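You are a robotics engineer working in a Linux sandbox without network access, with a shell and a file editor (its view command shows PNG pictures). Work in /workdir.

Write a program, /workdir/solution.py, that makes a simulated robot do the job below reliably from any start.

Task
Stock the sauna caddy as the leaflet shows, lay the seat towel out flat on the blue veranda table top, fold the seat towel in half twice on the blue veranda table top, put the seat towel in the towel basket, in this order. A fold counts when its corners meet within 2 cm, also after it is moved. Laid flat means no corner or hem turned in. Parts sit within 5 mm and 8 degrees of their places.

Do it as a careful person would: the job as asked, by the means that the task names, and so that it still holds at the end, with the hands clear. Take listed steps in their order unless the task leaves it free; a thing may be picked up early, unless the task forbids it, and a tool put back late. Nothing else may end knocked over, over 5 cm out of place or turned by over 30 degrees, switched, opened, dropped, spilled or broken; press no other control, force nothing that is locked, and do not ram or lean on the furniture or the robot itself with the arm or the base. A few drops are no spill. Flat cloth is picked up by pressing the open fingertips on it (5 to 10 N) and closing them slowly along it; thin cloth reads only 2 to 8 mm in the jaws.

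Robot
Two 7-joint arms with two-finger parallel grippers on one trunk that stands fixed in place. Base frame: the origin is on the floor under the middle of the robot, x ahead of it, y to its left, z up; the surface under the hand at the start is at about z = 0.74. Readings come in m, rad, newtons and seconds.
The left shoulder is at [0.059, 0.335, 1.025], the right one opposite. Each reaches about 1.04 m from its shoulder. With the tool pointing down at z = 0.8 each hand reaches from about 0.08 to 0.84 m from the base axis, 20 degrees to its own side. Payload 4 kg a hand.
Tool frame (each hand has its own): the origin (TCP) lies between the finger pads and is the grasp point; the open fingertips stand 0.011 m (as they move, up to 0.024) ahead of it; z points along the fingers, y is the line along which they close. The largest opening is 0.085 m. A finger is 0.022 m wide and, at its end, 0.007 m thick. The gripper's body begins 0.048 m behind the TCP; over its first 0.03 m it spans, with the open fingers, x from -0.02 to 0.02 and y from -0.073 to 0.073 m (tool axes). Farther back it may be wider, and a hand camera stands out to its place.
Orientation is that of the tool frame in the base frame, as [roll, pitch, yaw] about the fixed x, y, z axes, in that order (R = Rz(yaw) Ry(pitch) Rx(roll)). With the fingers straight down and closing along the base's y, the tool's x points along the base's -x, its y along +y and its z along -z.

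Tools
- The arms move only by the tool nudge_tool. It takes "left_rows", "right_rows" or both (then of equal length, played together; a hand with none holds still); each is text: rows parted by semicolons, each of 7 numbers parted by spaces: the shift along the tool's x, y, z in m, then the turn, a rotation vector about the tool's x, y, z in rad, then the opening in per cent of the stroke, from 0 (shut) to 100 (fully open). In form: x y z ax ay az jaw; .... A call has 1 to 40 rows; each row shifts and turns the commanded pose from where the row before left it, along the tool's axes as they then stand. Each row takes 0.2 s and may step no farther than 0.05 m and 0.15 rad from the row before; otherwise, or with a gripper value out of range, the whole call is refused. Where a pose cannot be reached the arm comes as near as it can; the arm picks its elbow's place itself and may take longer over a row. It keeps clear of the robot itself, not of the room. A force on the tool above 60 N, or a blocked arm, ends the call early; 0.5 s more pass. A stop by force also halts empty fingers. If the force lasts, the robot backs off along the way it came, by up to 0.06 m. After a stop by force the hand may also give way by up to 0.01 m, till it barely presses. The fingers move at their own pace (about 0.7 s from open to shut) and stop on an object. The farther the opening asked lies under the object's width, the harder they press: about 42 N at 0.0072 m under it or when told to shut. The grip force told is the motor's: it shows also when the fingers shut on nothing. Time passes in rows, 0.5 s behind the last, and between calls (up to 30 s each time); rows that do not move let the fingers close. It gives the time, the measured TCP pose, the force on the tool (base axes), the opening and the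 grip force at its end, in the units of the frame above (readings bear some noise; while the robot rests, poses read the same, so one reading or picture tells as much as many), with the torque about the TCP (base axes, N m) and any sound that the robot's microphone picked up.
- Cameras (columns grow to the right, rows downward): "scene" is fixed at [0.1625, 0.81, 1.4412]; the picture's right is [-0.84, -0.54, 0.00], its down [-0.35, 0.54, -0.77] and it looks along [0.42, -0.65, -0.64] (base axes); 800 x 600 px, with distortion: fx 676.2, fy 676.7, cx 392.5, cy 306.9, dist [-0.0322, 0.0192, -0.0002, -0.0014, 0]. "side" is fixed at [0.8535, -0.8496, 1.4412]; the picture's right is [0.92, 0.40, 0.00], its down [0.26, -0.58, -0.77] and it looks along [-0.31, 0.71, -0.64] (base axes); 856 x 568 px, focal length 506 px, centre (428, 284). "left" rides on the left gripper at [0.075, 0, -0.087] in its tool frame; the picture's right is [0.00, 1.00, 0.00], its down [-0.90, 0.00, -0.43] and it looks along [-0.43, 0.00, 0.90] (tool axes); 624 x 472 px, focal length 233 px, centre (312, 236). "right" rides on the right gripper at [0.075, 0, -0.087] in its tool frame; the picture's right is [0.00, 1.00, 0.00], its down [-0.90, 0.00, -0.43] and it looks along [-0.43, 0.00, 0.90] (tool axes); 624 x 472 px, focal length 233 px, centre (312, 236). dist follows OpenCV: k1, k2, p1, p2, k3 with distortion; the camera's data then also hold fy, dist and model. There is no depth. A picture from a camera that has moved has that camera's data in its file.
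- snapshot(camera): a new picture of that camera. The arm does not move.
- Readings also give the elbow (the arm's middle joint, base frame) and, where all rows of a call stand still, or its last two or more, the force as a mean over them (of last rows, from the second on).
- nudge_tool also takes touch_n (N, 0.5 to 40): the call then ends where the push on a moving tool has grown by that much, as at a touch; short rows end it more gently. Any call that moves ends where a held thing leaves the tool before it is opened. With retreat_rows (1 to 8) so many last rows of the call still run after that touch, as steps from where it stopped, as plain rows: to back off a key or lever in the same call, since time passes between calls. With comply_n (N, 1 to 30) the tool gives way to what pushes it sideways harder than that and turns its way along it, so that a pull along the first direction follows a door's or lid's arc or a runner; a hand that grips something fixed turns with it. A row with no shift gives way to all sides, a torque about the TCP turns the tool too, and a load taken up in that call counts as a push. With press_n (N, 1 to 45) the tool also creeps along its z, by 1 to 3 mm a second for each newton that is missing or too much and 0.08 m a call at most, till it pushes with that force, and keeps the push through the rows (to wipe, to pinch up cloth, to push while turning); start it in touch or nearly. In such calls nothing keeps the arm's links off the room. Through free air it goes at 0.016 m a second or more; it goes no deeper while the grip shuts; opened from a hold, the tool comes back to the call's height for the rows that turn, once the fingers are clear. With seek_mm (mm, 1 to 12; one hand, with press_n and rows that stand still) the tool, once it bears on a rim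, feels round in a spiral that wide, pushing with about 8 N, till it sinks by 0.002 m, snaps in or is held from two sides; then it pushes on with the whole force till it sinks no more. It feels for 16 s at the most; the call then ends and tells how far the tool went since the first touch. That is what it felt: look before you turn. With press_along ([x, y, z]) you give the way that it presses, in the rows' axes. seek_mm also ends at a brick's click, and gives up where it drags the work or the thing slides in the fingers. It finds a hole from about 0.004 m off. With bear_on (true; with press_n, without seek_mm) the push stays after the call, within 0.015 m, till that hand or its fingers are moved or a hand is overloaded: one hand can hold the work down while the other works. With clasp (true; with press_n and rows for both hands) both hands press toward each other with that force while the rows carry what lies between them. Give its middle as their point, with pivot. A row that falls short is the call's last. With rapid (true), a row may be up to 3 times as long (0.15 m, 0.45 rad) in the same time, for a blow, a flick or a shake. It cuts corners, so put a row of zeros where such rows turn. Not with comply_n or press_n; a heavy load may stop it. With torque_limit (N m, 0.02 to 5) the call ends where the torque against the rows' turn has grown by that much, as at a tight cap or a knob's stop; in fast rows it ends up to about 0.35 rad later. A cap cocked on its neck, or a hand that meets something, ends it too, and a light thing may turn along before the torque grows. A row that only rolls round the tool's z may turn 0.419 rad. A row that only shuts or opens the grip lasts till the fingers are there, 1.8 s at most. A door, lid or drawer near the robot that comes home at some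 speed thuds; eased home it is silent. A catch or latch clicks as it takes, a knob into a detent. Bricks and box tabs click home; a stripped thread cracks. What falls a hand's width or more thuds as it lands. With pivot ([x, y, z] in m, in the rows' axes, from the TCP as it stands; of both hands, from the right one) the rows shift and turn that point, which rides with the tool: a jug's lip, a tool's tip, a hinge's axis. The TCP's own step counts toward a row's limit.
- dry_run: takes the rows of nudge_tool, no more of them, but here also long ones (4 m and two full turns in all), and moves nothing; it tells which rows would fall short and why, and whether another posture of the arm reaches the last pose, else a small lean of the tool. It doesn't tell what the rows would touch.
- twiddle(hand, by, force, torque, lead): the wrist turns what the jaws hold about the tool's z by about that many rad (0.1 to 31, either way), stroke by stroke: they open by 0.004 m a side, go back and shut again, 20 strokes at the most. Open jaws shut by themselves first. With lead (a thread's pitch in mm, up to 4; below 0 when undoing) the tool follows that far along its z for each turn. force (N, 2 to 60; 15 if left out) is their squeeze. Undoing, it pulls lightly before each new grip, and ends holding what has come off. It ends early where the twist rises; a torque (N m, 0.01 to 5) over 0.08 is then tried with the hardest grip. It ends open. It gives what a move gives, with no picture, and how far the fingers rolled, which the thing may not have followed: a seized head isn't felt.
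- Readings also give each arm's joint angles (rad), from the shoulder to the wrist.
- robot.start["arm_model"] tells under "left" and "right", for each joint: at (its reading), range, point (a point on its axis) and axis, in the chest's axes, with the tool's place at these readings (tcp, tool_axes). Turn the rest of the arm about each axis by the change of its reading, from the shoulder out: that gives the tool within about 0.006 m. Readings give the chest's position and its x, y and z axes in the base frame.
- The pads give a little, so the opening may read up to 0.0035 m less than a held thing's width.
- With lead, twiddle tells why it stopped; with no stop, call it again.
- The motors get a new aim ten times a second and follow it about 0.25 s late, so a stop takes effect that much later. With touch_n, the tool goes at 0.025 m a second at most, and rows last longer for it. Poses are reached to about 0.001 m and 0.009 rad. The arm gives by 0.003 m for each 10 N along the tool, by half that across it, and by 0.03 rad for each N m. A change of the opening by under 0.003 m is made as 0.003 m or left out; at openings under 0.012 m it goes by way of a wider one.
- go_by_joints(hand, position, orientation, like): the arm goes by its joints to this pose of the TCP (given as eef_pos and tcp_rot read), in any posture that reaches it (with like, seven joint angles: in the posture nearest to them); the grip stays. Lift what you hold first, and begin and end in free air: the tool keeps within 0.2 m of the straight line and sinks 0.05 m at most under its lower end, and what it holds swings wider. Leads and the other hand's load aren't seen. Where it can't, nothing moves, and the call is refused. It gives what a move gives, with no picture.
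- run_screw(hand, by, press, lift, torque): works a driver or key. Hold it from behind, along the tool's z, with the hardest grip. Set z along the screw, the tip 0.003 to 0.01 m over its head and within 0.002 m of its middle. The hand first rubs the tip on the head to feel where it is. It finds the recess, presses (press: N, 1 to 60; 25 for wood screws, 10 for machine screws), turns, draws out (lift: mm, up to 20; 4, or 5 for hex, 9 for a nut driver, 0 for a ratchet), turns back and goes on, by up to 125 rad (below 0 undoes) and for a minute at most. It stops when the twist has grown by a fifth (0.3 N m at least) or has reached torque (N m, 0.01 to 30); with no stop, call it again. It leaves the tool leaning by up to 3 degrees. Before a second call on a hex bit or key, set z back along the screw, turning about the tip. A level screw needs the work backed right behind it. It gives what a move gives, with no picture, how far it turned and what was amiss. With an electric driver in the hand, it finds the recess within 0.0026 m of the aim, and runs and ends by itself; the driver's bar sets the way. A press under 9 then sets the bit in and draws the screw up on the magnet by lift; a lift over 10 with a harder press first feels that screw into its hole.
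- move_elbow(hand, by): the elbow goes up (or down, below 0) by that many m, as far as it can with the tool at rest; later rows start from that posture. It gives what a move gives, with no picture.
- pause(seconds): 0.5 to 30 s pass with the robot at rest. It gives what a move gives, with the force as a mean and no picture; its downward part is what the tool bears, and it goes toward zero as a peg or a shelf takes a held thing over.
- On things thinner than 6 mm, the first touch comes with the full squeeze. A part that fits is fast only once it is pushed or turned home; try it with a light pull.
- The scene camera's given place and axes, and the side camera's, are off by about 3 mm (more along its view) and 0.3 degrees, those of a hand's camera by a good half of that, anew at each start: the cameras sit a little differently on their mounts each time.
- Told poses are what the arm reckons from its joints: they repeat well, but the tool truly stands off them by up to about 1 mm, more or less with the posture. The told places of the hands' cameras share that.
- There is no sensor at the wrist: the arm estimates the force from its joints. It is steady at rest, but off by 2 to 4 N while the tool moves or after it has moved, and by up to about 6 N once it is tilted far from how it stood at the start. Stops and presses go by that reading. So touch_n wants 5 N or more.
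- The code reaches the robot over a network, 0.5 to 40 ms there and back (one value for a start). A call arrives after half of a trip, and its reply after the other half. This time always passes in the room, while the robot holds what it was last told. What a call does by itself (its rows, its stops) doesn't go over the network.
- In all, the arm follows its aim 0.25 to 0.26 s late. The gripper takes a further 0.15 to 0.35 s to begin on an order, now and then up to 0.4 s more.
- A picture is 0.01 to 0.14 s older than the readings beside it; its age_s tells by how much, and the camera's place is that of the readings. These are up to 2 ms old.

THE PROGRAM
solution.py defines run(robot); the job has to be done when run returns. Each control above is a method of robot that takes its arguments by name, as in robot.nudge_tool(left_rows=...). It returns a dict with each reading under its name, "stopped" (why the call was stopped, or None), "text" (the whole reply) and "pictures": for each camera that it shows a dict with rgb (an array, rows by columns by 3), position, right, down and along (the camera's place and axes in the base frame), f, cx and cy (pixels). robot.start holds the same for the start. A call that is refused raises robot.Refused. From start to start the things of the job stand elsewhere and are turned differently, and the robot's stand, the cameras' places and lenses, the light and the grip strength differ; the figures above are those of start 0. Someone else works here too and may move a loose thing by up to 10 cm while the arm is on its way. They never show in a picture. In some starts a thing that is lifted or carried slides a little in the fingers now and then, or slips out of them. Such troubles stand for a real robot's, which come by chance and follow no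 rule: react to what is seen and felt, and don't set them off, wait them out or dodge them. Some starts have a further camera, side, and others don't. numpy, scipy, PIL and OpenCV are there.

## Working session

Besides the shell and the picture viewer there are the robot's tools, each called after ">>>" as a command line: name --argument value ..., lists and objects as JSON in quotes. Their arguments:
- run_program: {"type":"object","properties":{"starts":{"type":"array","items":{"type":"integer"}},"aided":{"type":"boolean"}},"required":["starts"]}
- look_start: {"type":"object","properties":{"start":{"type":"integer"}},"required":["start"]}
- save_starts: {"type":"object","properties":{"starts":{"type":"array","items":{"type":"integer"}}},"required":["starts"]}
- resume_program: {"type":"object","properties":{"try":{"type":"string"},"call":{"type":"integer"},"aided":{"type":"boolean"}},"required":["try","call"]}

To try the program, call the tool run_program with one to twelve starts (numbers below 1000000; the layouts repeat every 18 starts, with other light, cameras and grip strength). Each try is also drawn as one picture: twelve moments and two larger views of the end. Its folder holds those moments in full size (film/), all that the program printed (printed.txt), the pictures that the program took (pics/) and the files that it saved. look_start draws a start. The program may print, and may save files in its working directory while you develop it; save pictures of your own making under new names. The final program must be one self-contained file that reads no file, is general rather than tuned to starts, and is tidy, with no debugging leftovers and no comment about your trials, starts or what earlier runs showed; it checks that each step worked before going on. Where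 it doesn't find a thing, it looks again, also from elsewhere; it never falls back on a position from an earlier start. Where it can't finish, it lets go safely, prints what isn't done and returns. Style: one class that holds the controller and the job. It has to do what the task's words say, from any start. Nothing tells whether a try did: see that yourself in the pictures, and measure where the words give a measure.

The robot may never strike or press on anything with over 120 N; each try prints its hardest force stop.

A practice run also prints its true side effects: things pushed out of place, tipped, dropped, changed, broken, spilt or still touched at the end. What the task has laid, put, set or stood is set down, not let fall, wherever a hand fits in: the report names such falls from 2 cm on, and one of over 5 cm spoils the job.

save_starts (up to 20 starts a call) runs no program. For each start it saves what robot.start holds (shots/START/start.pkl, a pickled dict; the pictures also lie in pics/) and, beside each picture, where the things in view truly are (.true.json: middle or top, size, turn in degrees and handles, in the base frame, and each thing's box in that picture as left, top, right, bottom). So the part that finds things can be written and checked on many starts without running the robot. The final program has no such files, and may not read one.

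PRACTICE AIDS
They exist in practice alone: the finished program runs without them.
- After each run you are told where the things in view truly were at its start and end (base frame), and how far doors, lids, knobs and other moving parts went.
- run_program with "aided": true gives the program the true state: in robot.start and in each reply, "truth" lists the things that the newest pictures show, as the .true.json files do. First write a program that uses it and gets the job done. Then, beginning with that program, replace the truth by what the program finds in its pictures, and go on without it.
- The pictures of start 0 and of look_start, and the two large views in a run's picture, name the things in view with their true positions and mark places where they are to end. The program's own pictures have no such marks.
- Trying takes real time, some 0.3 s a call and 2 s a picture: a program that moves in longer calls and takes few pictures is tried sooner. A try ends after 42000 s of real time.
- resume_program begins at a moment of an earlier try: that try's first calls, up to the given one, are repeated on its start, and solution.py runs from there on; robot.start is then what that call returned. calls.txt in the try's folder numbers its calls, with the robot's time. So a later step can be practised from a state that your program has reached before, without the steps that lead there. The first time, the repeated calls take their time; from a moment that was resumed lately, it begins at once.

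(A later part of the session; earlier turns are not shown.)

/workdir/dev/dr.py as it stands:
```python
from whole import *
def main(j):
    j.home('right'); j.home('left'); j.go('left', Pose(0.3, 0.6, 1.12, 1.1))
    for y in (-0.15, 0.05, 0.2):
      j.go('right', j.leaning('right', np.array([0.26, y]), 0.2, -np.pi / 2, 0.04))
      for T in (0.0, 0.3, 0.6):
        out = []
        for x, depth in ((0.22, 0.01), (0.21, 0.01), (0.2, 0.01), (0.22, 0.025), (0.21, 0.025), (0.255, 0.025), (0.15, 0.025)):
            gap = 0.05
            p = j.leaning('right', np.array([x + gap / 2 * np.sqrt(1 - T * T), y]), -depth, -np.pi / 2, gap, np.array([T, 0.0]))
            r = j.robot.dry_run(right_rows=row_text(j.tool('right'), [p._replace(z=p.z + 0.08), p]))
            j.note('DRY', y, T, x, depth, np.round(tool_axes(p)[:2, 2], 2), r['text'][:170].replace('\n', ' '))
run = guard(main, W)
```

```bash
cd /workdir && grep -E "DRY (0.05|0.2 0.3)" runs/118_*/log.txt | cut -d']' -f2- | cut -c1-150; grep -c . runs/118_*/log.txt
```

```text
 DRY 0.05 0.0 0.22 0.01 [-0.  0.] every row is in reach
 DRY 0.05 0.0 0.21 0.01 [-0.  0.] every row is in reach
 DRY 0.05 0.0 0.2 0.01 [-0.  0.] every row is in reach
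 DRY 0.05 0.0 0.22 0.025 [-0.  0.] every row is in reach
 DRY 0.05 0.0 0.21 0.025 [-0.  0.] every row is in reach
 DRY 0.05 0.0 0.255 0.025 [-0.  0.] every row is in reach
 DRY 0.05 0.0 0.15 0.025 [-0.  0.] right hand would fall short: row 2 (row 2: the arm would meet the robot's body; short by 0.031 m and 0.0 rad; no cl
 DRY 0.05 0.3 0.22 0.01 [ 0.3 -0. ] every row is in reach
 DRY 0.05 0.3 0.21 0.01 [ 0.3 -0. ] every row is in reach
 DRY 0.05 0.3 0.2 0.01 [0.3 0. ] every row is in reach
 DRY 0.05 0.3 0.22 0.025 [ 0.3 -0. ] every row is in reach
 DRY 0.05 0.3 0.21 0.025 [ 0.3 -0. ] every row is in reach
 DRY 0.05 0.3 0.255 0.025 [0.3 0. ] every row is in reach
 DRY 0.05 0.3 0.15 0.025 [0.3 0. ] right hand would fall short: row 2 (row 2: the arm would meet the robot's body; short by 0.03 m and 0.0 rad; no cle
 DRY 0.05 0.6 0.22 0.01 [ 0.6 -0. ] every row is in reach
 DRY 0.05 0.6 0.21 0.01 [ 0.6 -0. ] every row is in reach
 DRY 0.05 0.6 0.2 0.01 [ 0.6 -0. ] every row is in reach
 DRY 0.05 0.6 0.22 0.025 [ 0.6 -0. ] every row is in reach
 DRY 0.05 0.6 0.21 0.025 [ 0.6 -0. ] right hand would fall short: row 2 (row 2: the arm would meet the robot's body; short by 0.006 m and 0.0 rad; no 
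 DRY 0.05 0.6 0.255 0.025 [ 0.6 -0. ] every row is in reach
 DRY 0.05 0.6 0.15 0.025 [ 0.6 -0. ] right hand would fall short: row 1, 2 (row 1: the arm would meet the robot's body; short by 0.026 m and 0.105 rad
 DRY 0.2 0.3 0.22 0.01 [0.3 0. ] every row is in reach
 DRY 0.2 0.3 0.21 0.01 [0.3 0. ] every row is in reach
 DRY 0.2 0.3 0.2 0.01 [ 0.3 -0. ] every row is in reach
 DRY 0.2 0.3 0.22 0.025 [0.3 0. ] every row is in reach
 DRY 0.2 0.3 0.21 0.025 [0.3 0. ] every row is in reach
 DRY 0.2 0.3 0.255 0.025 [ 0.3 -0. ] every row is in reach
 DRY 0.2 0.3 0.15 0.025 [ 0.3 -0. ] right hand would fall short: row 2 (row 2: the arm would meet the robot's body; short by 0.029 m and 0.0 rad; no c
63
```

```bash
cd /workdir; ls; wc -l dev/core.py; cat solution.py; cat dev/j2.py; cat dev/whole.py; grep -n "    def \|^def \|^class " dev/core.py
```

```text
dev
lg.sh
pics
runs
shots
solution.py
start0
v
1707 dev/core.py
import sys; sys.path.insert(0, '/workdir/dev')
from dr import run
"""steps from a resumed state"""
from whole import *
def main(j):
    k = counter(); v = VARIANTS[k % len(VARIANTS)]
    j.restore(v['FROM']); j.__dict__.update(v); j.note('VAR', v); corners = None
    for step in v['DO'].split():
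        if corners is None and step != 'flat':
            j.park(*SIDE); cloth = j.see_towel(j.site)
            corners = j.lies_as(cloth, dict(again=HALF, stow=QUARTER).get(step, TOWEL), 0.06, 0.06)
        if step in ('flip', 'far', 'near', 'side'): j.spread(cloth, 0, step); corners = None
        if step == 'smooth': j.smooth(cloth, corners, 0.0); corners = None
        if step == 'look': corners = None
        if step in ('flat', 'once', 'again'):
            corners = j.lay_flat() if step == 'flat' else getattr(j, 'fold_' + step)(corners)
            if corners is None: return
        if step == 'stow': j.note('STOWED', j.stow(corners))
VARIANTS = eval(open('/workdir/dev/variants.txt').read())
run = guard(main, W)
"""whole job with logs"""
from ex import *
import os
class W(R):
    LIMIT = 3600; lead = 'left'; INS = 0.04; DEEP = 0.02; SLANT = 0.4; END = 0.0
    def inspect(s, tag):
        c = s.true_corners(tag)
        if tag != 'flat':
            d = cdist(c, c) + np.eye(4)
            s.note('==', tag, spread(c) if tag != 'half' else np.sort(np.round(1000 * d.min(1)))[::2])
        s.note('AT', tag, s.robot.n)
def main(j):
    j.work(); j.note('DONE', j.done)
run = guard(main, W)
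99:def spin(angle):
105:def heading(angle):
109:def bearing(vector):
113:def wrap(angle):
117:def unit(vectors):
121:def raised(points, z):
127:def tool_axes(pose):
131:def row_text(start, poses):
140:def tip_reach(gap):
145:def hand_boxes(gap):
157:def box_points(boxes, spacing):
166:def radius(part):
170:def height(part):
174:def project(view, points):
180:def on_plane(view, pixels, z):
186:def sample(image, pixels):
195:def plane_grid(low, high, cell):
200:def remounted(view, mount):
207:def image_normals(view, points, tangents):
214:def caddy_edges():
229:def placed(frame, points):
234:def within(frame, points):
239:def part_contour(part, foot, axis, eye):
269:def likeness(view, colour):
271:    def density(name):
280:def part_skin(part):
291:def colour_match(views, part, feet):
307:def ring_match(views, part, grid, cell):
325:def peaks(image, count, spacing):
332:def edge_support(view, points, tangents, shifts):
344:def locate_part(views, part, foot, span):
355:def rim(corners, count):
365:def fit_outline(views, shade, corners, low, high):
387:def find_leaflet(views):
393:def find_basket(views, low=(0.3, -0.65, -0.8), high=(0.8, -0.1, 0.8)):
398:def warmth(view, grid, z=TABLE + 0.003):
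405:def table_front(view):
415:def map_cloth(view, grid, clear):
436:def spaced(outline, step):
444:def vertices(outline, play):
449:def leftward(vector):
453:def red_along(cloth, line, depths):
460:def leg(cloth, point, reach):
466:def bluntness(cloth, point, reaches):
472:def find_hems(cloth):
494:def find_corners(cloth):
506:def find_tip(cloth, direction):
513:def fit_sheet(cloth):
532:def edges(corners, way):
538:def inset(edge, distance):
543:def plan_tow(start, way, end, along, least_x):
559:def hold_between(left, right):
564:def forward(hold):
568:def wrist(pose):
572:def forearm(hand, pose):
581:def shifted(hold, step, rise=0.0):
585:class SaunaJob:
588:    def __init__(self, robot):
612:    def tool(self, hand):
617:    def width(self, hand):
620:    def resync(self, hand):
627:    def move(self, paths, pace=0.045, rest=0, stroking=False, **options):
659:    def go(self, hand, *poses, **options):
662:    def rise(self, hand, z):
666:    def set_gap(self, hand, gap, rest=1):
672:    def wrist_yaw(self, hand, place, yaw):
678:    def spare_reach(self, hand, pose):
685:    def park_pose(self, hand):
688:    def home(self, hand):
699:    def look(self, hand):
704:    def make_view(self, hand, picture, tool, gap):
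722:    def spot_caddy(self, view):
748:    def caddy_hits(self, view, frame, reach):
763:    def fit_caddy(self, views, frame, reaches=(5, 2.5, 1.5), calibrate=False):
771:        def misses(trial, hits, softness):
787:    def find_caddy(self, view):
794:    def calibrate(self, views):
808:    def obstacles(self, spared):
821:    def clearance(self, pose, cloud, posts):
827:    def plan_grip(self, part, foot, pitches, play):
847:    def survey(self, turn):
858:    def find_parts(self, views):
881:    def take_stock(self, turn):
898:    def holds(self, part):
901:    def pick(self, part):
925:    def check_caddy(self):
933:    def seat(self, part, pose):
946:    def let_go(self, part):
950:    def stock(self, part):
975:    def stock_caddy(self):
991:    def room(self, points):
993:        def from_box(frame, size):
1000:    def look_down(self, hand, place, z):
1011:    def find_site(self):
1029:    def map_towel(self, view):
1036:    def see_towel(self, place, z=1.13, hand="left"):
1050:    def follow_basket(self):
1059:    def leaning(self, hand, place, lift, yaw, gap, tilt=(0.0, 0.0), other=None):
1078:    def nearest_yaw(self, hand, place, way):
1083:    def fits(self, hand, pose):
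1089:    def apart(self, *poses):
1094:    def park(self, *hands):
1107:    def make_way_for(self, hand):
1112:    def hands_at(self, hold, gap):
1123:    def carry(self, *holds, gap=0.0, pace=0.04, **options):
1133:    def measure_hold(self):
1137:    def grips(self, *hands):
1140:    def pinch(self, poses, drift=(0.0, 0.0), most=STROKE):
1165:    def turn_up(self, poses_at, floor, pin, shove):
1170:        def at(outer, outer_z, inner, inner_z):
1191:    def drop(self, *hands):
1196:    def pinch_tip(self, hand, tip, inward):
1209:    def choose_twist(self, holds, gap):
1226:    def plan_lay(self, grip, gap, end, way, length, sweep):
1245:    def approach(self, hold, gap):
1254:    def pinch_pair(self, hold, gap, most=0.009):
1263:    def lay(self, plan, gap):
1278:    def release(self, hold, *sweep, gap=0.03):
1286:    def abandon(self):
1303:    def draw_out(self, hand):
1323:    def stretch(self):
1337:    def open_heap(self, cloth, turn):
1364:    def lay_by_hem(self, cloth, hem, kind):
1389:    def stroke(self, hand, tip, way, floor):
1395:            def pose(gap, lift, rise):
1403:    def iron(self, tips, floor=0.0):
1429:    def smooth(self, cloth, corners, least):
1440:    def lies_as(self, cloth, size, stray, misfit):
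1451:    def choose_lay(self, cloth, corners):
1465:    def spread(self, cloth, turn, wish):
1481:    def lay_flat(self):
1506:    def beside(self, hand, other, place, lift, yaw, gap, tilt=(0.0, 0.0)):
1515:    def let_lip_go(self, hand, place, lift, outward, tilt=0.0):
1522:    def fold_once(self, corners):
1541:    def fingertips(self, hand):
1545:    def fold_again(self, corners):
1557:        def lead_at(before, high):
1561:        def aide_at(other, before, high, tilt):
1567:        def pinning(gap, lift, rise=0.0):
1606:    def slide(self, start, end, turn):
1618:    def tow(self, tip, way, along):
1640:    def stow(self, corners):
1673:    def tend_towel(self):
1690:    def work(self):
1706:def run(robot):
```

```bash
cd /workdir; sed -n 1,130p dev/core.py
```

```text
"""Stock the sauna caddy, then spread the seat towel, fold it twice and put it in its basket."""
import re
from collections import namedtuple
from itertools import product

import cv2
import numpy as np
from scipy.optimize import least_squares
from scipy.spatial.distance import cdist
from scipy.spatial.transform import Rotation

STEPS = ("stock the caddy", "lay the towel flat", "fold it once", "fold it again", "put it in the basket")
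TABLE = 0.74
STROKE = 0.085
UP = np.array([0.0, 0.0, 1.0])
SIDE = {"left": 1.0, "right": -1.0}
OTHER = {"left": "right", "right": "left"}
SHOULDER = {"left": np.array([0.06, 0.335, 1.025]), "right": np.array([0.06, -0.335, 1.025])}
UPPER_ARM, FOREARM = 0.421, 0.314
POSTURE = [-0.2, 0.35, -0.5, 1.45, 0.2, 1.4, 2.4]

# A hand's pose. At yaw 0 the fingers close along y and the camera is on the robot's side;
# pitch leans the fingers away from the camera, roll leans them to the left.
Pose = namedtuple("Pose", "x y z yaw pitch roll gap", defaults=(0.0, 0.0, STROKE))

# Where both hands hold the towel: their middle, the fingertips' height over the table, the direction
# from the right hand to the left one, their distance, and how far the fingers lean forward across that line.
Hold = namedtuple("Hold", "x y lift angle span tilt", defaults=(0.0,))

# A round part: its outline as (radius, height) from the foot up, the colour of each stretch of the
# outline and of the top, the height of the fingertips on it, and its hole in the caddy's axes.
Part = namedtuple("Part", "name outline colours tips hole")
CAN = ((0.024, 0), (0.0265, 0.004), (0.0265, 0.083), (0.024, 0.092))
BOTTLE = ((0.017, 0), (0.017, 0.033), (0.017, 0.055), (0.017, 0.063), (0.0105, 0.074), (0.0115, 0.077), (0.0115, 0.09))
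POT = ((0.0205, 0), (0.0205, 0.04), (0.021, 0.041), (0.021, 0.052))
SOAP = ((0.022, 0), (0.023, 0.002), (0.023, 0.034), (0.0215, 0.036))
BRUSH = ((0.0225, 0), (0.0225, 0.015), (0.024, 0.017), (0.024, 0.03), (0.011, 0.037), (0.011, 0.052),
         (0.0155, 0.054), (0.0155, 0.062), (0.012, 0.066))
PARTS = (  # in the leaflet's order
    Part("first can", CAN, (None, "red", None, "metal"), 0.05, (-0.035, 0.12)),
    Part("second can", CAN, (None, "red", None, "metal"), 0.05, (0.035, 0.12)),
    Part("green bottle", BOTTLE, ("green", None, "green", "green", None, "black", "black"), 0.036, (0.035, 0.043)),
    Part("brown bottle", BOTTLE, ("brown", None, "brown", "brown", None, "black", "black"), 0.036, (-0.035, 0.043)),
    Part("balm pot", POT, ("white", None, "blue", "blue"), 0.026, (0.035, -0.034)),
    Part("grey bottle", BOTTLE, ("grey", None, "grey", "grey", None, "black", "black"), 0.036, (-0.035, -0.034)),
    Part("soap", SOAP, (None, "yellow", None, "yellow"), 0.0215, (-0.035, -0.111)),
    Part("brush", BRUSH, (None,) + ("wood",) * 8, 0.0215, (0.035, -0.111)),
)
CADDY_SIZE = (0.144, 0.32)
CADDY_TOP = TABLE + 0.022
CADDY_FLOOR = TABLE + 0.008
HOLE_PLAY = 0.0015
TALLEST = TABLE + 0.1
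LEAFLET = (0.181, 0.42, 0.265)  # depth, width and height of the leaning sheet
BASKET = (0.275, 0.225, 0.04)
TABLE_DEPTH = 0.69
CROSSBAR = 0.19  # how far forward the bar reaches on which the arms stand
TOWEL = (0.43, 0.33)
HALF = (0.43, 0.165)
QUARTER = (0.215, 0.165)
STRIPE_PITCH = 0.068
CELL = 0.0015  # the grain of the towel's maps
LEAN = 0.5  # how far the fingers lean forward as they let a pinch go, so that it unfolds outward
LAYER = 0.0024
LIP = 0.018  # how much of a hem stands between the fingers once it is turned up
PAGE_TURN = np.array([(3, 4), (6, 8), (9, 12), (12, 12), (15, 11.4), (18, 10.8)]) / 1000  # a fingertip's way in and up
# The way of a flap's edge, in lengths of the flap: how far before the crease, how high, and how the fingers lean.
SWING = ((0.95, 0.1, 0.03), (0.82, 0.32, 0.08), (0.61, 0.55, 0.08), (0.35, 0.73, 0.04), (0.1, 0.82, 0.0), (-0.07, 0.83, -0.07),
         (-0.31, 0.75, -0.17), (-0.58, 0.58, -0.27), (-0.8, 0.36, -0.3), (-0.97, 0.13, -0.35), (-1.0, 0.0, -0.35))
READY = Hold(0.45, 0.0, 0.25, np.pi / 2, 0.5)
FLAP = QUARTER[0] - LIP
PIN = 0.072  # how far inside a tip the cloth is pinned for ironing
SKIM = 0.004  # how far over the cloth the ironing finger passes
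FLAT = 0.01  # how much a flat towel's outline may lack at a corner
PATIENCE = 1500  # seconds after which the towel is not opened anew
SQUARE = np.array([(-0.5, -0.5), (0.5, -0.5), (0.5, 0.5), (-0.5, 0.5)])

# Cloth as seen from above: its outline (counter-clockwise) and area, a map of its red stripes with the
# place of that map's first cell, and whether the picture's border cuts it.
Cloth = namedtuple("Cloth", "outline area origin red cut")

# A hem as a polyline with the cloth on its left, the length of cloth that hangs from it, and how whole it looks.
Hem = namedtuple("Hem", "line drop merit")

# The holds of a lay: where the cloth is taken, lifted, drawn down, and left.
Lay = namedtuple("Lay", "grip up down off")

# Colours as the middle and the spread of log(red / green), log(blue / green) and log(brightness).
COLOURS = {
    "table": ((-0.42, 0.26, -0.7), (0.14, 0.09, 0.6)), "black": ((0.06, -0.03, -1.45), (0.14, 0.12, 0.4)),
    "blue": ((-0.42, 0.41, -0.22), (0.15, 0.09, 0.25)), "brown": ((0.37, -0.28, -1.2), (0.14, 0.2, 0.4)),
    "green": ((-0.53, -0.42, -1.1), (0.16, 0.18, 0.45)), "grey": ((-0.02, 0.03, -0.8), (0.09, 0.08, 0.35)),
    "metal": ((0.32, -0.3, -0.55), (0.18, 0.24, 0.35)), "red": ((1.1, 0.27, -0.7), (0.35, 0.16, 0.4)),
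    "white": ((0.02, -0.03, -0.45), (0.08, 0.08, 0.45)), "wood": ((0.33, -0.5, -0.3), (0.08, 0.11, 0.4)),
    "yellow": ((0.07, -0.52, -0.2), (0.09, 0.2, 0.3)),
}


def spin(angle):
    """The matrix that turns plane vectors by an angle."""
    c, s = np.cos(angle), np.sin(angle)
    return np.array([[c, -s], [s, c]])


def heading(angle):
    return np.stack([np.cos(angle), np.sin(angle)], -1)


def bearing(vector):
    return np.arctan2(vector[1], vector[0])


def wrap(angle):
    return (angle + np.pi) % (2 * np.pi) - np.pi


def unit(vectors):
    return vectors / np.maximum(np.linalg.norm(vectors, axis=-1, keepdims=True), 1e-12)


def raised(points, z):
    """Plane points as space points at a height."""
    points = np.asarray(points, float)
    return np.concatenate([points, np.broadcast_to(z, points.shape[:-1])[..., None]], -1)


def tool_axes(pose):
    return Rotation.from_euler("ZYX", [pose.yaw, -pose.pitch, pose.roll]).as_matrix() * [-1, 1, -1]
```

```bash
cd /workdir; sed -n 396,720p dev/core.py
```

```text
def warmth(view, grid, z=TABLE + 0.003):
    """For the points of a level grid: log(red / blue), log(red / green), red, and whether they are in view."""
    pixels = project(view, raised(grid, z))
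    red, green, blue = np.moveaxis(np.log(sample(view["rgb"], pixels) + 0.02), -1, 0)
    return cv2.GaussianBlur(red - blue, (0, 0), 0.8), red - green, np.exp(red), sample(view["free"], pixels) > 0.5


def table_front(view):
    """The x of the table's front edge, or None if too little of it shows."""
    grid = plane_grid((0.1, -0.4), (0.7, 0.4), 0.003)
    warm, _, _, shown = warmth(view, grid)
    blue = cv2.morphologyEx(np.uint8(shown & (warm < np.percentile(warm[shown], 8) + 0.3)), cv2.MORPH_OPEN, np.ones((9, 9)))
    first = blue.argmax(0)
    edge = grid[first[(first > 3) & shown[first - 3, np.arange(len(first))]], 0, 0]
    return np.percentile(edge, 30) if len(edge) > 40 else None


def map_cloth(view, grid, clear):
    """The largest red-striped thing that lies on the clear part of the blue table, or None."""
    warm, redness, light, shown = warmth(view, grid)
    clear = clear & shown
    table = np.percentile(warm[clear], 20) if clear.any() else 0.0
    other = clear & (warm > table + 0.35)
    if other.sum() < 3000:
        return None
    lit = light > 0.38 * np.percentile(light[other], 95)  # the table is warm too where it lies in deep shadow
    mask = np.uint8(clear & lit & (warm > 0.4 * table + 0.6 * np.median(warm[other & lit])))
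    mask = cv2.morphologyEx(cv2.morphologyEx(mask, cv2.MORPH_CLOSE, np.ones((3, 3))), cv2.MORPH_OPEN, np.ones((2, 2)))
    stripes = redness > np.median(redness[other & lit]) + 0.35
    contours = cv2.findContours(mask, cv2.RETR_EXTERNAL, cv2.CHAIN_APPROX_NONE)[0]
    for contour in sorted(contours, key=cv2.contourArea, reverse=True)[:3]:
        mask = cv2.drawContours(np.zeros_like(mask), [contour], 0, 1, cv2.FILLED)
        if np.sum(mask & stripes) > 100:
            return Cloth(grid[0, 0] + contour[:, 0, ::-1] * CELL, mask.sum() * CELL ** 2, grid[0, 0],
                         np.float32(mask & stripes), np.any(cv2.dilate(mask, np.ones((7, 7))) & ~shown))
    return None


def spaced(outline, step):
    """A closed outline's points at equal steps."""
    closed = np.vstack([outline, outline[:1]])
    way = np.r_[0, np.cumsum(np.linalg.norm(np.diff(closed, axis=0), axis=1))]
    ticks = np.arange(0, way[-1], step)
    return np.stack([np.interp(ticks, way, column) for column in closed.T], -1)


def vertices(outline, play):
    """The corners of the polygon that follows an outline within some play."""
    return cv2.approxPolyDP(np.float32(outline), play, True)[:, 0].astype(float)


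def leftward(vector):
    return unit(vector)[..., ::-1] * [-1, 1]


def red_along(cloth, line, depths):
    """For points along a polyline with the cloth on its left: whether red lies at any of some depths inside."""
    length = np.linalg.norm(np.diff(line, axis=0), axis=1).sum()
    probes = spaced(line, 0.002)[:int(length / 0.002) + 1, None] + np.array(depths)[:, None] * leftward(line[-1] - line[0])
    return sample(cloth.red, ((probes - cloth.origin) / CELL)[..., ::-1]).max(1) > 0.5


def leg(cloth, point, reach):
    """The way from a point of the outline to the one that lies a reach farther along it (or back, below 0)."""
    onward = np.roll(cloth.outline, -np.linalg.norm(cloth.outline - point, axis=1).argmin(), 0)[::int(np.sign(reach))]
    return onward[np.argmax(np.linalg.norm(onward - point, axis=1) > abs(reach))] - point


def bluntness(cloth, point, reaches):
    """How far the outline is from a square corner with straight legs at a point (rad)."""
    ahead, behind = (np.array([bearing(leg(cloth, point, way * reach)) for reach in reaches]) for way in (1, -1))
    return np.abs(wrap(behind[:, None] - ahead - np.pi / 2)).max()


def find_hems(cloth):
    """Stretches of the outline that look like hems; the stripes run along the short hems and across the long ones."""
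    corners = vertices(cloth.outline, 0.003)
    blunt = np.array([min(bluntness(cloth, corner, (0.025, 0.06)), 1.0) for corner in corners])
    hems = []
    for first in range(len(corners)):
        for count in range(2, min(len(corners), 10) + 1):
            chosen = (first + np.arange(count)) % len(corners)
            line = corners[chosen]
            chord = np.linalg.norm(line[-1] - line[0])
            if not 0.235 < chord < TOWEL[0] + 0.025 or np.any(unit(np.diff(line, axis=0)) @ unit(line[-1] - line[0]) < 0.7):
                continue
            flaws = 0.15 * blunt[chosen[[0, -1]]].sum() + 2 * np.abs((line - line[0]) @ leftward(line[-1] - line[0])).max()
            lined = red_along(cloth, line, np.arange(0.001, 0.022, 0.002)).mean()
            crossings = 0.002 * np.diff(np.flatnonzero(np.diff(np.int8(red_along(cloth, line, (0.012, 0.014)))) > 0))
            if lined > 0.8 and chord < TOWEL[1] + 0.025:
                hems.append(Hem(line, TOWEL[0], chord / TOWEL[1] - flaws - (1 - lined)))
            elif chord > 0.8 * TOWEL[0] and np.sum(np.abs(crossings - STRIPE_PITCH) < 0.007) >= 4:
                hems.append(Hem(line, TOWEL[1], chord / TOWEL[0] - flaws))
    return hems


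def find_corners(cloth):
    """Places where the outline shows one of the towel's own corners, and the way from each into the cloth."""
    found = []
    for point in vertices(cloth.outline, 0.003):
        ahead, behind = leg(cloth, point, 0.035), leg(cloth, point, -0.035)
        lined = [red_along(cloth, point + np.array(line), np.arange(0.001, 0.022, 0.002)).mean()
                 for line in ((0.15 * ahead, ahead), (behind, 0.15 * behind))]
        if bluntness(cloth, point, (0.018, 0.035)) < 0.45 and max(lined) > 0.85 and min(lined) < 0.7:
            found.append((point, unit(unit(ahead) + unit(behind))))
    return found


def find_tip(cloth, direction):
    """The outline's farthest point in a direction, and the way from there into the cloth."""
    tip = cloth.outline[np.argmax(cloth.outline @ direction)]
    ahead, behind = bearing(leg(cloth, tip, 0.035)), bearing(leg(cloth, tip, -0.035))
    return tip, heading(ahead + (behind - ahead) % (2 * np.pi) / 2)


def fit_sheet(cloth):
    """The four corners of straight sides laid along the outline, and how far the outline strays from them."""
    points = spaced(cloth.outline, 0.003)
    corners = cv2.boxPoints(cv2.minAreaRect(np.float32(points))).astype(float)
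    for _ in range(3):
        normals = leftward(np.roll(corners, -1, 0) - corners)
        nearest = np.abs(np.sum((points[:, None] - corners) * normals, axis=-1)).argmin(1)
        if np.bincount(nearest, minlength=4).min() < 5:
            break
        lines = np.array([cv2.fitLine(np.float32(1000 * points[nearest == side]), cv2.DIST_L1, 0, 0.01, 0.01)[:, 0]
                          for side in range(4)])
        normals = leftward(lines[:, :2])
        levels = np.sum(normals * lines[:, 2:], axis=1) / 1000
        corners = np.array([np.linalg.lstsq(normals[[side - 1, side]], levels[[side - 1, side]], rcond=None)[0]
                            for side in range(4)])
    strays = np.linalg.norm(spaced(corners, 0.002)[:, None] - points, axis=-1)
    return corners, max(strays.min(0).max(), strays.min(1).max())


def edges(corners, way):
    """A sheet's rear and front edge along a way, each from its right end to its left one."""
    pairs = np.split(corners[np.argsort(corners @ way)], 2)
    return np.array([pair[np.argsort(pair @ leftward(way))] for pair in pairs])


def inset(edge, distance):
    """The point of an edge at a distance from its start, or from its end if the distance is below 0."""
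    return edge[int(distance < 0)] + distance * unit(edge[1] - edge[0])


def plan_tow(start, way, end, along, least_x):
    """A bent path that brings a towed sheet from pointing one way to pointing along another: points, and the sheet's turns."""
    shares = np.linspace(0, 1, 25)[:, None]
    best = (np.inf, None)
    for reach, slip in product(np.arange(0.0, 0.35, 0.01), np.sign(along @ leftward(way)) * np.arange(0.2, 1.15, 0.1)):
        points = (1 - shares) ** 2 * start + 2 * shares * (1 - shares) * (end - reach * along @ spin(-slip)) + shares ** 2 * end
        turns = [0.0]
        for step in np.diff(points, axis=0):
            turns.append(turns[-1] + step @ leftward(way @ spin(-turns[-1])) / 0.17)
        miss = wrap(bearing(way) + turns[-1] - bearing(along))
        cost = miss ** 2 + 0.03 * slip ** 2 + 100 * max(0.0, min(least_x, start[0]) - points[:, 0].min()) ** 2
        if cost < best[0]:
            best = cost, (points, turns)
    return best[1]


def hold_between(left, right):
    """The hold whose fingertips are at two points, given as x, y and height over the table."""
    return Hold(*(left + right) / 2, np.pi / 2 + wrap(bearing(left - right) - np.pi / 2), np.linalg.norm(left - right))


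def forward(hold):
    return heading(hold.angle - np.pi / 2)


def wrist(pose):
    return pose[:3] - 0.31 * tool_axes(pose)[:, 2]


def forearm(hand, pose):
    """Points along a forearm whose elbow is up."""
    arm = wrist(pose) - SHOULDER[hand]
    span = np.linalg.norm(arm)
    along = min((span ** 2 + UPPER_ARM ** 2 - FOREARM ** 2) / (2 * span), UPPER_ARM)
    elbow = along * unit(arm) + np.sqrt(UPPER_ARM ** 2 - along ** 2) * unit(np.cross(arm, np.cross(UP, arm)))
    return SHOULDER[hand] + np.linspace(elbow, arm, 20)


def shifted(hold, step, rise=0.0):
    return hold._replace(x=hold.x + step[0], y=hold.y + step[1], lift=hold.lift + rise)


class SaunaJob:
    """The controller of both arms and the job that they do."""

    def __init__(self, robot):
        self.robot = robot
        self.state = robot.start
        self.mount = {hand: np.zeros(6) for hand in SIDE}
        self.goal = {hand: Pose(0, 0, 0, 0.0) for hand in SIDE}
        for hand in SIDE:
            self.resync(hand)
        self.caddy = None
        self.leaflet = None
        self.basket = None
        self.front = None
        self.site = None
        self.hold = None
        self.twist = {}
        self.last_lay = None
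        self.nose = None
        self.stalled = 0
        self.balked = []
        self.loose = {}
        self.stocked = []
        self.done = 0

    # ---- arms ----

    def tool(self, hand):
        """The measured place and axes of a tool."""
        return (np.array(self.state[hand + "_eef_pos"]),
                Rotation.from_euler("xyz", self.state[hand + "_tcp_rot"]).as_matrix())

    def width(self, hand):
        return self.state[hand + "_gripper_width"]

    def resync(self, hand):
        """Take the measured pose as the hand's goal."""
        place, axes = self.tool(hand)
        yaw, pitch, roll = Rotation.from_matrix(axes * [-1, 1, -1]).as_euler("ZYX")
        old = self.goal[hand]
        self.goal[hand] = Pose(*place, old.yaw + wrap(yaw - old.yaw), -pitch, roll, old.gap)

    def move(self, paths, pace=0.045, rest=0, stroking=False, **options):
        """Lead each hand of `paths` through its list of poses. Returns whether they arrived.

        Hands that are stroking go on when the robot stops them because cloth has slid off their fingers."""
        at = {hand: self.tool(hand) for hand in paths}
        rows = [{hand: Pose(*at[hand][0], *self.goal[hand][3:]) for hand in paths}]
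        for leg in zip(*paths.values()):
            begin, change = rows[-1], {hand: np.subtract(end, rows[-1][hand]) for hand, end in zip(paths, leg)}
            count = int(np.ceil(max(max(np.linalg.norm(way[:3]) / pace, np.linalg.norm(way[3:6]) / 0.12, 1) for way in change.values())))
            rows += [{hand: Pose(*(begin[hand] + share * change[hand]))._replace(gap=end.gap) for hand, end in zip(paths, leg)}
                     for share in np.arange(1, count + 1) / count]
        self.goal.update(rows[-1])
        rows = rows[1:] + rows[-1:] * rest
        while rows:
            texts = {hand + "_rows": row_text(at[hand], [row[hand] for row in rows[:40]]) for hand in paths}
            self.state = self.robot.nudge_tool(**texts, **options)
            slid = stroking and re.search(r"row (\d+).*left the tool", self.state["stopped"] or "")
            if slid:
                at, rows = {hand: self.tool(hand) for hand in paths}, rows[max(int(slid[1]) - 1, 1):]
            elif self.state["stopped"] or any(np.linalg.norm(self.tool(hand)[0] - pose[:3]) > 0.015 for hand, pose in rows[:40][-1].items()):
                break
            else:
                at, rows = {hand: (pose[:3], tool_axes(pose)) for hand, pose in rows[:40][-1].items()}, rows[40:]
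        arrived = not (rows and self.state["stopped"])
        for hand in paths:
            (place, axes), goal = self.tool(hand), self.goal[hand]
            miss = np.linalg.norm(place - goal[:3])
            if self.state["stopped"] or miss > 0.01 or Rotation.from_matrix(axes.T @ tool_axes(goal)).magnitude() > 0.025:
                self.resync(hand)
            arrived = arrived and miss < 0.015
        return arrived

    def go(self, hand, *poses, **options):
        return self.move({hand: poses}, **options)

    def rise(self, hand, z):
        if self.goal[hand].z < z:
            self.go(hand, self.goal[hand]._replace(z=z))

    def set_gap(self, hand, gap, rest=1):
        """Move only the fingers."""
        self.goal[hand] = self.goal[hand]._replace(gap=gap)
        row = f"0 0 0 0 0 0 {100 * np.clip(gap / STROKE, 0, 1):.1f}"
        self.state = self.robot.nudge_tool(**{hand + "_rows": "; ".join([row] * (1 + rest))})

    def wrist_yaw(self, hand, place, yaw):
        """The turn equal to yaw that the wrist can reach at a place, and how far it is from the wrist's ends."""
        azimuth = bearing(np.subtract(place[:2], SHOULDER[hand][:2]))
        wound = (SIDE[hand] * (yaw - azimuth) + 0.3) % (2 * np.pi) - 0.3
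        return azimuth + SIDE[hand] * wound, min(wound - 0.12, 5.45 - wound)

    def spare_reach(self, hand, pose):
        """How far a pose lies inside what the arm's length and the wrist's bend allow."""
        arm = wrist(pose) - SHOULDER[hand]
        span = np.linalg.norm(arm)
        slant = np.arccos(np.clip((span ** 2 + FOREARM ** 2 - UPPER_ARM ** 2) / (2 * span * FOREARM), -1, 1))
        return min(0.728 - span, span - 0.245, 0.2 * (1.95 + slant - np.arccos(arm @ tool_axes(pose)[:, 2] / span)))

    def park_pose(self, hand):
        return Pose(0.4, 0.3 * SIDE[hand], 1.12, 0.2 * SIDE[hand], gap=self.goal[hand].gap)

    def home(self, hand):
        """Go to the parking place in the usual posture."""
        pose = self.park_pose(hand)
        self.rise(hand, 1.05)
        self.state = self.robot.go_by_joints(hand=hand, position=list(pose[:3]), like=POSTURE,
                                             orientation=Rotation.from_matrix(tool_axes(pose)).as_euler("xyz").tolist())
        self.goal[hand] = pose
        self.resync(hand)

    # ---- pictures ----

    def look(self, hand):
        """A picture from a hand's camera, with its gradients and a mask of what the fingers leave free."""
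        picture = self.robot.snapshot(camera=hand)["pictures"][hand]
        return self.make_view(hand, picture, self.tool(hand), self.width(hand))

    def make_view(self, hand, picture, tool, gap):
        rgb = np.asarray(picture["rgb"], np.float32) / 255
        told = np.array(picture["position"]), np.array([picture[key] for key in ("right", "down", "along")])
        view = remounted(dict(hand=hand, rgb=rgb, told=told, f=picture["f"], tool=tool,
                              centre=np.array([picture["cx"], picture["cy"]]) - 0.5), self.mount[hand])
        soft = view["soft"] = cv2.GaussianBlur(np.sqrt(rgb), (0, 0), 0.7)
        view["gx"], view["gy"] = (cv2.Sobel(soft, cv2.CV_32F, *order) / 8 for order in ((1, 0), (0, 1)))
        logs = np.log(soft ** 2 + 0.02)
        view["tint"] = np.dstack([logs[..., 0] - logs[..., 1], logs[..., 2] - logs[..., 1], logs.max(-1)])
        free = np.ones(rgb.shape[:2], np.float32)
        for box in hand_boxes(gap)[:6]:
            corners = project(view, tool[0] + box_points([box], 1.0) @ tool[1].T)
            cv2.fillConvexPoly(free, cv2.convexHull(corners.astype(np.int32)), 0)
        view["free"] = cv2.erode(free, np.ones((9, 9), np.uint8), borderType=cv2.BORDER_CONSTANT, borderValue=0)
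        return view

    # ---- the caddy ----
```

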